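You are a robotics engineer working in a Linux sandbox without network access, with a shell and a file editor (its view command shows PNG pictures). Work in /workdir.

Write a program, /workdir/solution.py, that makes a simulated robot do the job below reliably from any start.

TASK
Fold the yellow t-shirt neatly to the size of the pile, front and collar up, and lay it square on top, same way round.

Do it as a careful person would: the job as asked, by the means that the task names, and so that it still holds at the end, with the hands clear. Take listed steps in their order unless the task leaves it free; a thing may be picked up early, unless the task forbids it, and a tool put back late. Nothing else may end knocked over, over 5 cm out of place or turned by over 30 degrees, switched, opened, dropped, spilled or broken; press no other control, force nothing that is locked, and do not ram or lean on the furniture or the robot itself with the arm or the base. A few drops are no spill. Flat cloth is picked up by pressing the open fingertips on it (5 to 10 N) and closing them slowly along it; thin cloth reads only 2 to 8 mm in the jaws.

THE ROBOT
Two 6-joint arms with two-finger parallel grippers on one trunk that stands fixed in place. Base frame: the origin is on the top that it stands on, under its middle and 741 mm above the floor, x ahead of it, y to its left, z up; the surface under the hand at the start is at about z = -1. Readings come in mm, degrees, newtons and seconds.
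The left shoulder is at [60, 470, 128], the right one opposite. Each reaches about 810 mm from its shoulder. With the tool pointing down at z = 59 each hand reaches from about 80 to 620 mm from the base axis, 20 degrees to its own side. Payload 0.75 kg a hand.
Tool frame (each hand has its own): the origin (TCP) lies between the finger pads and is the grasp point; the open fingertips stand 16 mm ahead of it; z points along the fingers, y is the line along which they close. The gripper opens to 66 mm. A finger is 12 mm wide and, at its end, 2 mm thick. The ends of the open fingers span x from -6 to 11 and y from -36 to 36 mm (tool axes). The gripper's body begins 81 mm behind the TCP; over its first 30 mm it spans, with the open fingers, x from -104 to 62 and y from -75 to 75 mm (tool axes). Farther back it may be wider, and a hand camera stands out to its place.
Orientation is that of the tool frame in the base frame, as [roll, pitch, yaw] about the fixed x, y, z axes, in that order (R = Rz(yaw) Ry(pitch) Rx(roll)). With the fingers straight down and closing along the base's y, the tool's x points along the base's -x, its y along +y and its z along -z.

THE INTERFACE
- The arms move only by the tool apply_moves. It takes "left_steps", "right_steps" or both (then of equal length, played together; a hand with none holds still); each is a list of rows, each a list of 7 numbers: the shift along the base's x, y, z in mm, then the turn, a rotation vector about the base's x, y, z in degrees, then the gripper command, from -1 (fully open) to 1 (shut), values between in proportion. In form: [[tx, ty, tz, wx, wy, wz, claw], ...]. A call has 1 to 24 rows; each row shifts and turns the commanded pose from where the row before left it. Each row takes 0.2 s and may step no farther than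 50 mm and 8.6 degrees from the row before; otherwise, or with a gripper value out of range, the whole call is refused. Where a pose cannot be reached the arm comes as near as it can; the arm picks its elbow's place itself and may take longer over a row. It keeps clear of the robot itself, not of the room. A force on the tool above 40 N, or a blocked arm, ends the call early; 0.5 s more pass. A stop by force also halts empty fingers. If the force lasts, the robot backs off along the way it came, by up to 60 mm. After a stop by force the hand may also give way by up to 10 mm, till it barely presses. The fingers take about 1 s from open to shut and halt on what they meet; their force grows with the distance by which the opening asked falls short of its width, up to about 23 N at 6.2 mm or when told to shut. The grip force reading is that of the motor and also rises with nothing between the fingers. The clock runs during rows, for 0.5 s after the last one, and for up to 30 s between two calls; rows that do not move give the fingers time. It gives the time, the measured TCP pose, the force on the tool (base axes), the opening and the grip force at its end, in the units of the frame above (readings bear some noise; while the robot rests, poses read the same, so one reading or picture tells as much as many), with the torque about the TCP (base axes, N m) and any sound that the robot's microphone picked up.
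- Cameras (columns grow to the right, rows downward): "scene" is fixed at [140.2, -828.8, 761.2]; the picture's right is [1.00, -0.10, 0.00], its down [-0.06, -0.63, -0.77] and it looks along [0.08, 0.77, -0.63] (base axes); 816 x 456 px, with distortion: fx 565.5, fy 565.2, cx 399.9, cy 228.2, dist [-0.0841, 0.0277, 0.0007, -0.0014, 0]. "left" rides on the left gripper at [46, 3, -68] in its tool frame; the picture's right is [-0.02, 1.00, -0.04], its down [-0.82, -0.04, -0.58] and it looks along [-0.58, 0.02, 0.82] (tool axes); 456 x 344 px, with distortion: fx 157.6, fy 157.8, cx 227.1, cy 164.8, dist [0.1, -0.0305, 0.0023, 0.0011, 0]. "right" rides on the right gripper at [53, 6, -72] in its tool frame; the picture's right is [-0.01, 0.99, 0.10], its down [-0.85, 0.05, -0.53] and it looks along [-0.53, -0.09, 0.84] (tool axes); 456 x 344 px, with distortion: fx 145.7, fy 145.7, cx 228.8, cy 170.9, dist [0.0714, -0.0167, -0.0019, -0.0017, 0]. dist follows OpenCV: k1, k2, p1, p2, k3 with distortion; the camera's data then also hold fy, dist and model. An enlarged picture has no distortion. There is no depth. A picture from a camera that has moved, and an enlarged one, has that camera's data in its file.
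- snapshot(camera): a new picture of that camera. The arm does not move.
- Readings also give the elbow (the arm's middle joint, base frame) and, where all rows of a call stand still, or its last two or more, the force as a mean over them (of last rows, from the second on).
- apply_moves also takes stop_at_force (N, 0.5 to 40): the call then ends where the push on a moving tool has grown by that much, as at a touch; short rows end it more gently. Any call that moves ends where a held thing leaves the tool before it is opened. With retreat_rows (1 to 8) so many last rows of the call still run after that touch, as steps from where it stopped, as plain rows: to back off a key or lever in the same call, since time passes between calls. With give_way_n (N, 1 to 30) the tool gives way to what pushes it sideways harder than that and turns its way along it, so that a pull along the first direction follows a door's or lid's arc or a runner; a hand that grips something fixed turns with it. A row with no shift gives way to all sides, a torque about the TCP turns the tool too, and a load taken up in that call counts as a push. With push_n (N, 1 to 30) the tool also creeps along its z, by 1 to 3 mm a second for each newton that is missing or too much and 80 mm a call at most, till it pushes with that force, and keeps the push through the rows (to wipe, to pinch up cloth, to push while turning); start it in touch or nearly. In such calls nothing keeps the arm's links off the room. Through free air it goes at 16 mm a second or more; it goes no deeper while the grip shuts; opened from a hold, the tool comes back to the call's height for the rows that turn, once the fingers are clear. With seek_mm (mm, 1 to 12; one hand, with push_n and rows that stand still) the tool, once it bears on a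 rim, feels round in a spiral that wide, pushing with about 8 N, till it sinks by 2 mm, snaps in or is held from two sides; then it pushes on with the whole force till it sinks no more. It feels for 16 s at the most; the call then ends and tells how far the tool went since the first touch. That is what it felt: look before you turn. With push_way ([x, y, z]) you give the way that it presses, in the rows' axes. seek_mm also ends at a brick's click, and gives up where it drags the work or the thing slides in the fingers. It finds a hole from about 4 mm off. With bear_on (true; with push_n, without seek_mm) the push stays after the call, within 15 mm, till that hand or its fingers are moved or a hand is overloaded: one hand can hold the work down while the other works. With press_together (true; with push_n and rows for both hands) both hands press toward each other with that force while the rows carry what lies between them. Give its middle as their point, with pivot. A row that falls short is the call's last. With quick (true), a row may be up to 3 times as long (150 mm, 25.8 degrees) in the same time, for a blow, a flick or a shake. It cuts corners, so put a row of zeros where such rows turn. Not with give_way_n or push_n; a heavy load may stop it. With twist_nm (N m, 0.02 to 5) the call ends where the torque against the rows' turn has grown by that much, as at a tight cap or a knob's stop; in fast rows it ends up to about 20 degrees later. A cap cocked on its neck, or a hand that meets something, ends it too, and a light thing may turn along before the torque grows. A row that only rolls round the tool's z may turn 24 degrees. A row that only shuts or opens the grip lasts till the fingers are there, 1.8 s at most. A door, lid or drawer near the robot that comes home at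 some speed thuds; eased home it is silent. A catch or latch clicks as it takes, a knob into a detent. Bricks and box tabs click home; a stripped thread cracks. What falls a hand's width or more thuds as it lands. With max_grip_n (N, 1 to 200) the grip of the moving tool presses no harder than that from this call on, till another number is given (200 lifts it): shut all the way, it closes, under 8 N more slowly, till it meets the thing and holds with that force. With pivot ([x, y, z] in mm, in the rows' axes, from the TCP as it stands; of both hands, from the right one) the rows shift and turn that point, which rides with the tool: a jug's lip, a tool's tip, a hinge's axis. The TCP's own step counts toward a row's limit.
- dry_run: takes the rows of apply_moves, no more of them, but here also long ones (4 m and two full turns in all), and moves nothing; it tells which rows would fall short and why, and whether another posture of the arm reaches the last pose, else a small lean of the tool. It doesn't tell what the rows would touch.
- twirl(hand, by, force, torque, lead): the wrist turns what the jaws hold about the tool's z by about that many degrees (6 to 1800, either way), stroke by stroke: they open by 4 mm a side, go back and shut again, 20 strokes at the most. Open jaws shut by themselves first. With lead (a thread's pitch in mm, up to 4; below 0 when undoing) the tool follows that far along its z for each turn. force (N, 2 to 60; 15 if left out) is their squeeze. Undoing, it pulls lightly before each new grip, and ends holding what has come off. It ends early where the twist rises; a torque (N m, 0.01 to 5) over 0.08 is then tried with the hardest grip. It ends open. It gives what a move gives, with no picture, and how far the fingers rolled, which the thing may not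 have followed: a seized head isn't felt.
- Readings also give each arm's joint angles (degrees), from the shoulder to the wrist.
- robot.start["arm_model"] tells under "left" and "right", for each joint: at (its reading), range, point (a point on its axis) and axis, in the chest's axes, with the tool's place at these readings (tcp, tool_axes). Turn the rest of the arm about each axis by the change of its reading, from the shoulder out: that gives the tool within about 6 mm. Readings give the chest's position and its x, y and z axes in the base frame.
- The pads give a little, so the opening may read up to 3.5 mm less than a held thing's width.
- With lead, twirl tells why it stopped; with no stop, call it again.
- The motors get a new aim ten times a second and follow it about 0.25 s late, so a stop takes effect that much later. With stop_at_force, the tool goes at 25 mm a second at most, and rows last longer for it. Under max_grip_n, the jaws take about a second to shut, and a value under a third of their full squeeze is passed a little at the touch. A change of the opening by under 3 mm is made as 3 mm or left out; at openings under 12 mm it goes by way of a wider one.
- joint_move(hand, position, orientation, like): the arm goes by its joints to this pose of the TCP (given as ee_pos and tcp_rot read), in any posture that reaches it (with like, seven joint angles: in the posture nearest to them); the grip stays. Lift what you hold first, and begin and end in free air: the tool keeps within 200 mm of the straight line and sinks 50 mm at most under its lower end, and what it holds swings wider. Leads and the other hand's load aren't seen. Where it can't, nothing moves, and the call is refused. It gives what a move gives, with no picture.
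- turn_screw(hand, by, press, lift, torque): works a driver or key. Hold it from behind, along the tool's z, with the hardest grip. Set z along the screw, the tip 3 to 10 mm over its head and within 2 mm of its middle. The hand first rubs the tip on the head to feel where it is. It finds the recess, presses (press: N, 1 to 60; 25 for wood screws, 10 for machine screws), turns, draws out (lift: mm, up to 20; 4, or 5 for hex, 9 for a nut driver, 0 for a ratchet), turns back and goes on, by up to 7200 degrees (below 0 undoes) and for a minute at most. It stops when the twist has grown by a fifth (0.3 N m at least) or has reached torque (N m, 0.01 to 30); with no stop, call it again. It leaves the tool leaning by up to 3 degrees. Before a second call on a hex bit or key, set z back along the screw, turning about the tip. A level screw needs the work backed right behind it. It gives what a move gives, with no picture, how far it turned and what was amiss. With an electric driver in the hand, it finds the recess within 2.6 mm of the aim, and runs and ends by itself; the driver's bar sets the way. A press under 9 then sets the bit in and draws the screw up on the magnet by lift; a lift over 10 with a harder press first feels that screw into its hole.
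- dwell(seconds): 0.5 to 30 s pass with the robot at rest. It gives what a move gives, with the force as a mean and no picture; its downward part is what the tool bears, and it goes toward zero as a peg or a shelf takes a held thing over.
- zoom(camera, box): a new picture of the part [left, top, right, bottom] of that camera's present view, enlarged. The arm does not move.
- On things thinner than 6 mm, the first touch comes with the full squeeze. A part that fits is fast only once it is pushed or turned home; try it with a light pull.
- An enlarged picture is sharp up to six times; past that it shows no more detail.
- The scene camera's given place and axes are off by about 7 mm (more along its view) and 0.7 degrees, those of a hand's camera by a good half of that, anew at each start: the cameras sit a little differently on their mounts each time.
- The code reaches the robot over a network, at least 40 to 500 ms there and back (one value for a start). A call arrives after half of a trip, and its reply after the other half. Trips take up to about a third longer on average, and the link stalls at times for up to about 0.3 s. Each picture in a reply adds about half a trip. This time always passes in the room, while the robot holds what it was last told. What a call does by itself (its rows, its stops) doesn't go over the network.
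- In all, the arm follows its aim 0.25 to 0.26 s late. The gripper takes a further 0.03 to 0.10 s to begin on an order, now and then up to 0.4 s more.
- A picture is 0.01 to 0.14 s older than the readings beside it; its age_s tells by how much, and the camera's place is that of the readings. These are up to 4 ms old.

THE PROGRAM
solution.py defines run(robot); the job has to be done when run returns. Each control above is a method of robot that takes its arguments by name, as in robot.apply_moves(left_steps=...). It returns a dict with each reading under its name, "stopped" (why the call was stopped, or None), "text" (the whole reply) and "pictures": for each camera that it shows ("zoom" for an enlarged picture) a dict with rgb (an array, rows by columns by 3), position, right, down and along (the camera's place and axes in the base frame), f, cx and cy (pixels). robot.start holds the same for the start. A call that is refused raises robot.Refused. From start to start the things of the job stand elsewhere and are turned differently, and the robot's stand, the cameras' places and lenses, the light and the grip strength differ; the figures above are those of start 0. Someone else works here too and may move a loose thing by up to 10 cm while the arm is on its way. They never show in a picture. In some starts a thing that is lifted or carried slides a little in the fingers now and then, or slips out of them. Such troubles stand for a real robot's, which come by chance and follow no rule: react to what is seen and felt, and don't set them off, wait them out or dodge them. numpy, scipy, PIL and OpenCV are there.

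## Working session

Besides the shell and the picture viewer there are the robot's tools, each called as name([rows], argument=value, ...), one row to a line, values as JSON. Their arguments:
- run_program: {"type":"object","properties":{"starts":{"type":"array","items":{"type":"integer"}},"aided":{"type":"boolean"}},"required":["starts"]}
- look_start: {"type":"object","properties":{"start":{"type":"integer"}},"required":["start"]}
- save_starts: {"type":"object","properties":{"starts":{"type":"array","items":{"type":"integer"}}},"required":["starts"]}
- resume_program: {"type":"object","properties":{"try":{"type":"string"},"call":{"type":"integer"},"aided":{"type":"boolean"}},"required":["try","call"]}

Start 0 reads:
t: 0.0
left_ee_pos: [306.2, 427.3, 355.2]
left_tcp_rot: [179.7, -1.0, 179.9]
left_force: [0.7, -0.6, -0.2]
left_torque: [-0.03, 0.03, -0.01]
left_opening: 66.0
left_grip_force: 0.1
left_joint angles: [9.9, -15.1, 0.0, 81.1, -0.1, 115.0, 9.7]
left_elbow: [40.1, 474.0, 433.0]
right_ee_pos: [394.4, -469.7, 202.2]
right_tcp_rot: [179.9, -1.1, -179.6]
right_force: [-0.3, 0.4, 0.0]
right_torque: [-0.01, 0.0, 0.0]
right_opening: 66.0
right_grip_force: 0.0
right_joint angles: [0.0, -3.8, 0.0, 99.4, 0.1, 85.5, -0.4]
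right_elbow: [100.1, -470.1, 430.9]
chest position: [0.1, 0.1, 128.0]
chest axes: [[1.0, 0.0, 0.0], [0.0, 1.0, 0.0], [0.0, 0.0, 1.0]]
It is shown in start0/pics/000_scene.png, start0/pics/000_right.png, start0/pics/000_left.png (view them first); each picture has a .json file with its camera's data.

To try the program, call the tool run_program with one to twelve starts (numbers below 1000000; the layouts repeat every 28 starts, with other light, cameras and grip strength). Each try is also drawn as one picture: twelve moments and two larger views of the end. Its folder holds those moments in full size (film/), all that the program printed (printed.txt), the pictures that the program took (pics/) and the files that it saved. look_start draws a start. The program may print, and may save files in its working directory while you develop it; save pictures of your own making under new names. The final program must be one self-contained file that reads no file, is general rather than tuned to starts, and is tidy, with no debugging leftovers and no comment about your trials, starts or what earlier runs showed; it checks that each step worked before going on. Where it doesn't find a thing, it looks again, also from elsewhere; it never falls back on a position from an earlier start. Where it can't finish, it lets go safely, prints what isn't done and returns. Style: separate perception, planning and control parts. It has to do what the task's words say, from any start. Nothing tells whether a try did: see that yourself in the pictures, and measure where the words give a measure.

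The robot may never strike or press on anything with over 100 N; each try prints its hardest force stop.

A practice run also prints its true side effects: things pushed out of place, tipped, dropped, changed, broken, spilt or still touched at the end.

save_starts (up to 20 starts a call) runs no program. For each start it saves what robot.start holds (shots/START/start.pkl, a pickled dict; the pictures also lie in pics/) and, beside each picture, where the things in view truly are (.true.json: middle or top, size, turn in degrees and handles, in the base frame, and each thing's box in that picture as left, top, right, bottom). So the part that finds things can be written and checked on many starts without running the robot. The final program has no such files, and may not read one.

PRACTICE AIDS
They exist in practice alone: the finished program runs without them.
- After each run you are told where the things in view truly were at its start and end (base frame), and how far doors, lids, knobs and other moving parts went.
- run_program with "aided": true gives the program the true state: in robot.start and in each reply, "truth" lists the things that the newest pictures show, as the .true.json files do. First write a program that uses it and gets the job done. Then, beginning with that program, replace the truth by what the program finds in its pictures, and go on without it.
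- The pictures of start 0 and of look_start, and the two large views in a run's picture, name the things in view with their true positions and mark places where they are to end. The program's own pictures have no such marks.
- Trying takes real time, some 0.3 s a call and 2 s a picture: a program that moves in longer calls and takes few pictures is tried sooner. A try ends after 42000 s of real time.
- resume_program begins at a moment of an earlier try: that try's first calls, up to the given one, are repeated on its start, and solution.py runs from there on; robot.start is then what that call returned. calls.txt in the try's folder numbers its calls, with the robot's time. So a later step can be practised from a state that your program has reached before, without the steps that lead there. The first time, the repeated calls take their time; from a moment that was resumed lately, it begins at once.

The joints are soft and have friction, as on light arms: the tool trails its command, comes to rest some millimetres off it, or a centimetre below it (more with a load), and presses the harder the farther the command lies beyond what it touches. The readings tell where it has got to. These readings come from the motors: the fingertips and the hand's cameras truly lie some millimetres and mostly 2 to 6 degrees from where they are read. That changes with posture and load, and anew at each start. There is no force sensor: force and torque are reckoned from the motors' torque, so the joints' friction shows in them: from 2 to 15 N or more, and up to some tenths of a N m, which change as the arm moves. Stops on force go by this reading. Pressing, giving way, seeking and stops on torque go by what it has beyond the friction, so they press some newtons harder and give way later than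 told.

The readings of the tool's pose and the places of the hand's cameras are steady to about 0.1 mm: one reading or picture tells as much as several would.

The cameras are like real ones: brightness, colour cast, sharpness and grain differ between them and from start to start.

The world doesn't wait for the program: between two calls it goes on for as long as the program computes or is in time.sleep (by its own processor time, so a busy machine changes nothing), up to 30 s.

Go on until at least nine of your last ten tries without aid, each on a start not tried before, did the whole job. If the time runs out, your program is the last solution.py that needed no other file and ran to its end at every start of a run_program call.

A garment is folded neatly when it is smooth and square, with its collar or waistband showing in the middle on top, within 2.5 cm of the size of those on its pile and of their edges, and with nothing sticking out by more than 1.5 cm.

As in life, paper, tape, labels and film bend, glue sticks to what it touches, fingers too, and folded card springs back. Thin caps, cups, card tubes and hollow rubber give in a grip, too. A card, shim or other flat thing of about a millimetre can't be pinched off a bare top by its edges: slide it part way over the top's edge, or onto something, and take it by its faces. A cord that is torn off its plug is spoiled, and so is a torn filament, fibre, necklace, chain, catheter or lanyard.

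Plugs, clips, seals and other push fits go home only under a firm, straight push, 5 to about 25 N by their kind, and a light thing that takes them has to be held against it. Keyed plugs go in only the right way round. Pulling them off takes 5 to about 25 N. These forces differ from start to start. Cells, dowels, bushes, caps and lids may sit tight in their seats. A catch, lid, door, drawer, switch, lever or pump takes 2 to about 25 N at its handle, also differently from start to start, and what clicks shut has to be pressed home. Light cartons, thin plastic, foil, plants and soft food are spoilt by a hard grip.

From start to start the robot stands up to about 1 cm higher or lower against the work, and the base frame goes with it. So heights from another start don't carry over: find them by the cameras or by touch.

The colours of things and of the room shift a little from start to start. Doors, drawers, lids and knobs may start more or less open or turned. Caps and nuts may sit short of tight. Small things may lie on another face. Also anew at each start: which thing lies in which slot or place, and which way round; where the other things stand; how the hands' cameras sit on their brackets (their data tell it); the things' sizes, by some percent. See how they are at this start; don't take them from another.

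```bash
cd /workdir && ls -laR . | head -50 && cat start0/pics/*.json && nproc && free -g && python3 -c "import cv2, scipy, numpy; print(cv2.__version__, scipy.__version__, numpy.__version__)"
```

```text
.:
total 16
drwxr-xr-x  4 agent agent 4096 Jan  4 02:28 .
drwxr-xr-x 22 root  root  4096 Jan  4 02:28 ..
drwxr-xr-x  2 agent agent 4096 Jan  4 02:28 pics
drwxr-xr-x  3 agent agent 4096 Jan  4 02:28 start0

./pics:
total 8
drwxr-xr-x 2 agent agent 4096 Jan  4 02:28 .
drwxr-xr-x 4 agent agent 4096 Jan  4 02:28 ..

./start0:
total 12
drwxr-xr-x 3 agent agent 4096 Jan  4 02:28 .
drwxr-xr-x 4 agent agent 4096 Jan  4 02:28 ..
drwxr-xr-x 2 agent agent 4096 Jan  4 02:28 pics

./start0/pics:
total 952
drwxr-xr-x 2 agent agent   4096 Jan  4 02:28 .
drwxr-xr-x 3 agent agent   4096 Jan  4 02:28 ..
-rw-r--r-- 1 agent agent    268 Jan  1  1970 000_left.json
-rw-r--r-- 1 agent agent 180370 Jan  1  1970 000_left.png
-rw-r--r-- 1 agent agent    276 Jan  1  1970 000_right.json
-rw-r--r-- 1 agent agent 193616 Jan  1  1970 000_right.png
-rw-r--r-- 1 agent agent    275 Jan  1  1970 000_scene.json
-rw-r--r-- 1 agent agent 570492 Jan  1  1970 000_scene.png
{"position": [261.3, 428.8, 424.8], "right": [0.0214, 0.9989, 0.0412], "down": [0.8252, -0.041, 0.5633], "along": [0.5645, 0.022, -0.8252], "f": 157.6, "cx": 227.1, "cy": 164.8, "fy": 157.8, "dist": [0.1, -0.0305, 0.0023, 0.0011, 0], "model": "radial", "age_s": 0.103}{"position": [343.8, -462.5, 273.9], "right": [-0.0003, 0.9947, -0.1027], "down": [0.858, 0.0531, 0.5109], "along": [0.5137, -0.088, -0.8534], "f": 145.7, "cx": 228.8, "cy": 170.9, "fy": 145.7, "dist": [0.0714, -0.0167, -0.0019, -0.0017, 0], "model": "radial", "age_s": 0.122}{"position": [140.2, -828.8, 761.2], "right": [0.9952, -0.0983, 0.0], "down": [-0.0624, -0.6318, -0.7726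], "along": [0.0759, 0.7689, -0.6348], "f": 565.5, "cx": 399.9, "cy": 228.2, "fy": 565.2, "dist": [-0.0841, 0.0277, 0.0007, -0.0014, 0], "model": "radial", "age_s": 0.141}2
               total        used        free      shared  buff/cache   available
Mem:               3           0           3           0           0           3
Swap:              0           0           0
4.12.0 1.16.1 2.3.5
```

View /workdir/start0/pics/000_scene.png

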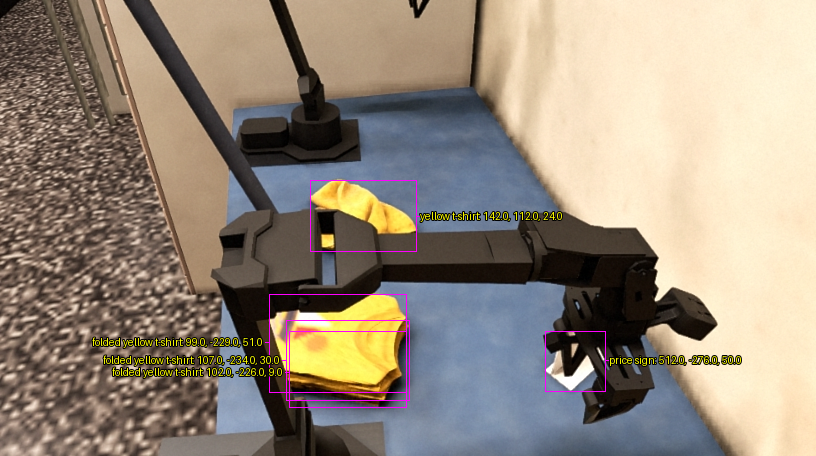

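View /workdir/start0/pics/000_right.png

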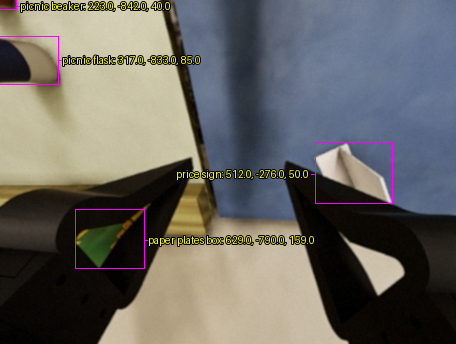

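View /workdir/start0/pics/000_left.png

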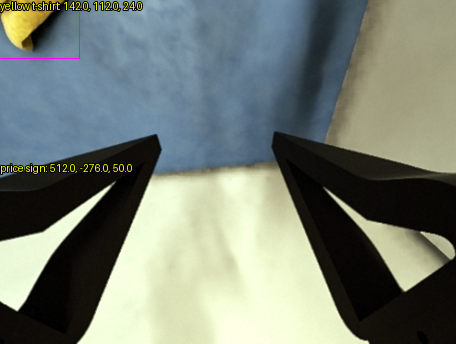

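save_starts(starts=[0,1,2,3,4,5,6,7,8,9,10,11,12,13,14,15,16,17,18,19])

```text
shots/0: start.pkl, pics/000_scene.true.json, pics/000_right.true.json, pics/000_left.true.json
shots/1: start.pkl, pics/000_scene.true.json, pics/000_right.true.json, pics/000_left.true.json
shots/2: start.pkl, pics/000_scene.true.json, pics/000_right.true.json, pics/000_left.true.json
shots/3: start.pkl, pics/000_scene.true.json, pics/000_right.true.json, pics/000_left.true.json
shots/4: start.pkl, pics/000_scene.true.json, pics/000_right.true.json, pics/000_left.true.json
shots/5: start.pkl, pics/000_scene.true.json, pics/000_right.true.json, pics/000_left.true.json
shots/6: start.pkl, pics/000_scene.true.json, pics/000_right.true.json, pics/000_left.true.json
shots/7: start.pkl, pics/000_scene.true.json, pics/000_right.true.json, pics/000_left.true.json
shots/8: start.pkl, pics/000_scene.true.json, pics/000_right.true.json, pics/000_left.true.json
shots/9: start.pkl, pics/000_scene.true.json, pics/000_right.true.json, pics/000_left.true.json
shots/10: start.pkl, pics/000_scene.true.json, pics/000_right.true.json, pics/000_left.true.json
shots/11: start.pkl, pics/000_scene.true.json, pics/000_right.true.json, pics/000_left.true.json
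shots/12: start.pkl, pics/000_scene.true.json, pics/000_right.true.json, pics/000_left.true.json
shots/13: start.pkl, pics/000_scene.true.json, pics/000_right.true.json, pics/000_left.true.json
shots/14: start.pkl, pics/000_scene.true.json, pics/000_right.true.json, pics/000_left.true.json
shots/15: start.pkl, pics/000_scene.true.json, pics/000_right.true.json, pics/000_left.true.json
shots/16: start.pkl, pics/000_scene.true.json, pics/000_right.true.json, pics/000_left.true.json
shots/17: start.pkl, pics/000_scene.true.json, pics/000_right.true.json, pics/000_left.true.json
shots/18: start.pkl, pics/000_scene.true.json, pics/000_right.true.json, pics/000_left.true.json
shots/19: start.pkl, pics/000_scene.true.json, pics/000_right.true.json, pics/000_left.true.json
```

look_start(start=1)

```text
t: 0.0
left_ee_pos: [345.8, 234.7, 222.1]
left_tcp_rot: [179.2, -0.9, 179.8]
left_force: [0.7, 0.5, -0.3]
left_torque: [0.0, -0.04, 0.02]
left_opening: 65.9
left_grip_force: 0.0
left_joint angles: [39.5, 2.9, 0.0, 87.6, 0.0, 90.7, 39.2]
left_elbow: [117.9, 422.9, 425.1]
right_ee_pos: [346.3, -59.4, 220.0]
right_tcp_rot: [-178.8, -0.8, -179.5]
right_force: [-0.3, -0.6, -0.5]
right_torque: [0.02, -0.02, -0.02]
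right_opening: 65.9
right_grip_force: 0.1
right_joint angles: [55.1, 33.4, 0.0, 42.4, 0.0, 105.7, 54.5]
right_elbow: [182.9, -294.1, 346.2]
chest position: [-0.1, 0.1, 127.8]
chest axes: [[1.0, 0.0, 0.0], [0.0, 1.0, 0.0], [0.0, 0.0, 1.0]]
pictures: runs/002_start1/pics/000_scene.png, runs/002_start1/pics/000_right.png, runs/002_start1/pics/000_left.png
```

save_starts(starts=[20,21,22,23,24,25,26,27,28,29,56])

```text
shots/20: start.pkl, pics/000_scene.true.json, pics/000_right.true.json, pics/000_left.true.json
shots/21: start.pkl, pics/000_scene.true.json, pics/000_right.true.json, pics/000_left.true.json
shots/22: start.pkl, pics/000_scene.true.json, pics/000_right.true.json, pics/000_left.true.json
shots/23: start.pkl, pics/000_scene.true.json, pics/000_right.true.json, pics/000_left.true.json
shots/24: start.pkl, pics/000_scene.true.json, pics/000_right.true.json, pics/000_left.true.json
shots/25: start.pkl, pics/000_scene.true.json, pics/000_right.true.json, pics/000_left.true.json
shots/26: start.pkl, pics/000_scene.true.json, pics/000_right.true.json, pics/000_left.true.json
shots/27: start.pkl, pics/000_scene.true.json, pics/000_right.true.json, pics/000_left.true.json
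shots/28: start.pkl, pics/000_scene.true.json, pics/000_right.true.json, pics/000_left.true.json
shots/29: start.pkl, pics/000_scene.true.json, pics/000_right.true.json, pics/000_left.true.json
shots/56: start.pkl, pics/000_scene.true.json, pics/000_right.true.json, pics/000_left.true.json
```

```bash
cd /workdir && cat shots/0/pics/000_scene.true.json; echo; python3 -c "
import pickle
s=pickle.load(open('shots/0/start.pkl','rb'))
for k,v in s.items():
    if k=='pictures':
        for c,p in v.items(): print(c,{a:(b if a!='rgb' else b.shape) for a,b in p.items()})
    else: print(k,v)
"; pip list 2>/dev/null; which gcc g++ cc clang
```

```text
{"time_s": 0.0, "things": [{"name": "yellow t-shirt", "centre": [142.0, 112.0, 24.0], "corners": [[118.0, 15.0, 30.0], [270.0, 71.0, 6.0], [127.0, 226.0, 6.0], [26.0, 98.0, 4.0]], "top_z": 72.0, "own_corners": [[161.0, 114.0, 0.0], [106.0, 152.0, 0.0], [71.0, 175.0, 4.0], [233.0, 74.0, 0.0]], "lies_open": 0.24, "neck": [93.0, 217.0, 0.0], "box": [310, 180, 416, 251]}, {"name": "price sign", "centre": [512.0, -276.0, 50.0], "size": [150.0, 52.0, 103.0], "yaw": -145.0, "tilt": 0, "foot_top_z": [-1.0, 102.0], "box": [545, 331, 605, 391]}, {"name": "picnic flask", "centre": [317.0, -833.0, 85.0], "size": [57.0, 57.0, 172.0], "yaw": -84.0, "tilt": 0, "foot_top_z": [-1.0, 171.0]}, {"name": "paper plates box", "centre": [629.0, -790.0, 159.0], "size": [200.0, 80.0, 200.0], "yaw": -76.0, "tilt": 0, "foot_top_z": [59.0, 259.0]}, {"name": "folded yellow t-shirt", "centre": [99.0, -229.0, 51.0], "size": [189.0, 229.0, 21.0], "yaw": -104.0, "tilt": 0, "foot_top_z": [40.0, 61.0], "box": [269, 294, 406, 392]}, {"name": "folded yellow t-shirt", "centre": [107.0, -234.0, 30.0], "size": [189.0, 229.0, 21.0], "yaw": -103.0, "tilt": 0, "foot_top_z":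 [17.0, 42.0], "box": [286, 320, 409, 400]}, {"name": "folded yellow t-shirt", "centre": [102.0, -226.0, 9.0], "size": [189.0, 229.0, 21.0], "yaw": -105.0, "tilt": 0, "foot_top_z": [-4.0, 21.0], "box": [289, 331, 406, 407]}, {"name": "picnic beaker", "centre": [223.0, -842.0, 40.0], "size": [57.0, 57.0, 82.0], "yaw": -84.0, "tilt": 0, "foot_top_z": [-1.0, 81.0]}]}
stopped None
text t: 0.0
left_ee_pos: [306.2, 427.3, 355.2]
left_tcp_rot: [179.7, -1.0, 179.9]
left_force: [0.7, -0.6, -0.2]
left_torque: [-0.03, 0.03, -0.01]
left_opening: 66.0
left_grip_force: 0.1
left_joint angles: [9.9, -15.1, 0.0, 81.1, -0.1, 115.0, 9.7]
left_elbow: [40.1, 474.0, 433.0]
right_ee_pos: [394.4, -469.7, 202.2]
right_tcp_rot: [179.9, -1.1, -179.6]
right_force: [-0.3, 0.4, 0.0]
right_torque: [-0.01, 0.0, 0.0]
right_opening: 66.0
right_grip_force: 0.0
right_joint angles: [0.0, -3.8, 0.0, 99.4, 0.1, 85.5, -0.4]
right_elbow: [100.1, -470.1, 430.9]
chest position: [0.1, 0.1, 128.0]
chest axes: [[1.0, 0.0, 0.0], [0.0, 1.0, 0.0], [0.0, 0.0, 1.0]]
t 0.0
left_ee_pos [306.2, 427.3, 355.2]
left_tcp_rot [179.7, -1.0, 179.9]
left_force [0.7, -0.6, -0.2]
left_torque [-0.03, 0.03, -0.01]
left_opening 66.0
left_grip_force 0.1
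left_joint angles [9.9, -15.1, 0.0, 81.1, -0.1, 115.0, 9.7]
left_elbow [40.1, 474.0, 433.0]
right_ee_pos [394.4, -469.7, 202.2]
right_tcp_rot [179.9, -1.1, -179.6]
right_force [-0.3, 0.4, 0.0]
right_torque [-0.01, 0.0, 0.0]
right_opening 66.0
right_grip_force 0.0
right_joint angles [0.0, -3.8, 0.0, 99.4, 0.1, 85.5, -0.4]
right_elbow [100.1, -470.1, 430.9]
chest position [0.1, 0.1, 128.0]
chest axes [[1.0, 0.0, 0.0], [0.0, 1.0, 0.0], [0.0, 0.0, 1.0]]
scene {'position': array([ 140.2, -828.8,  761.2]), 'right': array([ 0.9952, -0.0983,  0.    ]), 'down': array([-0.0624, -0.6318, -0.7726]), 'along': array([ 0.0759,  0.7689, -0.6348]), 'f': 565.5, 'cx': 399.9, 'cy': 228.2, 'fy': 565.2, 'dist': array([-0.0841,  0.0277,  0.0007, -0.0014,  0.    ]), 'model': 'radial', 'age_s': 0.141, 'rgb': (456, 816, 3)}
right {'position': array([ 343.8, -462.5,  273.9]), 'right': array([-3.000e-04,  9.947e-01, -1.027e-01]), 'down': array([0.858 , 0.0531, 0.5109]), 'along': array([ 0.5137, -0.088 , -0.8534]), 'f': 145.7, 'cx': 228.8, 'cy': 170.9, 'fy': 145.7, 'dist': array([ 0.0714, -0.0167, -0.0019, -0.0017,  0.    ]), 'model': 'radial', 'age_s': 0.122, 'rgb': (344, 456, 3)}
left {'position': array([261.3, 428.8, 424.8]), 'right': array([0.0214, 0.9989, 0.0412]), 'down': array([ 0.8252, -0.041 ,  0.5633]), 'along': array([ 0.5645,  0.022 , -0.8252]), 'f': 157.6, 'cx': 227.1, 'cy': 164.8, 'fy': 157.8, 'dist': array([ 0.1   , -0.0305,  0.0023,  0.0011,  0.    ]), 'model': 'radial', 'age_s': 0.103, 'rgb': (344, 456, 3)}
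arm_model {'left': {'at': [9.91, -15.07, 0.0, 81.13, -0.09, 115.05, 9.75], 'range': [[-175.0, 175.0], [-104.0, 70.0], [0.0, 0.0], [2.0, 178.0], [-175.0, 175.0], [-105.0, 126.0], [-175.0, 175.0]], 'point': [[60.0, 470.0, -48.0], [60.0, 470.0, 0.0], [60.0, 470.0, 0.0], [39.8, 473.5, 305.2], [219.9, 442.1, 386.3], [309.9, 426.3, 426.9], [308.0, 426.8, 322.2]], 'axis': [[0.0, 0.0, -1.0], [0.172, 0.9851, 0.0], [0.0, 0.0, 0.0], [0.172, 0.9851, 0.0], [-0.9004, 0.1572, -0.4057], [0.1714, 0.9852, 0.0014], [0.0189, -0.0047, 0.9998]], 'slides': [False, False, False, False, False, False, False], 'tcp': [306.2, 427.3, 227.2], 'tool_axes': [[-0.9998, 0.0013, 0.0181], [0.0014, 1.0, 0.0046], [-0.0181, 0.0047, -0.9998]]}, 'right': {'at': [0.02, -3.75, 0.0, 99.41, 0.05, 85.46, -0.41], 'range': [[-175.0, 175.0], [-104.0, 70.0], [0.0, 0.0], [2.0, 178.0], [-175.0, 175.0], [-105.0, 126.0], [-175.0, 175.0]], 'point': [[60.0, -470.0, -48.0], [60.0, -470.0, 0.0], [60.0, -470.0, 0.0], [99.8, -470.0, 303.3], [298.8, -469.9, 283.6], [398.3, -469.9, 273.7], [396.3, -469.8, 169.0]], 'axis': [[0.0, 0.0, 1.0], [-0.0004, 1.0, 0.0], [0.0, 0.0, 0.0], [-0.0004, 1.0, 0.0], [0.9951, 0.0004, -0.0987], [-0.0003, 1.0, 0.0009], [-0.0196, 0.0009, -0.9998]], 'slides': [False, False, False, False, False, False, False], 'tcp': [394.5, -469.7, 74.0], 'tool_axes': [[-0.9998, -0.0067, 0.0188], [-0.0067, 1.0, 0.001], [-0.0189, 0.0009, -0.9998]]}}which: no gcc in (/usr/local/sbin:/usr/local/bin:/usr/sbin:/usr/bin:/sbin:/bin)
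which: no g++ in (/usr/local/sbin:/usr/local/bin:/usr/sbin:/usr/bin:/sbin:/bin)
which: no cc in (/usr/local/sbin:/usr/local/bin:/usr/sbin:/usr/bin:/sbin:/bin)
which: no clang in (/usr/local/sbin:/usr/local/bin:/usr/sbin:/usr/bin:/sbin:/bin)
```

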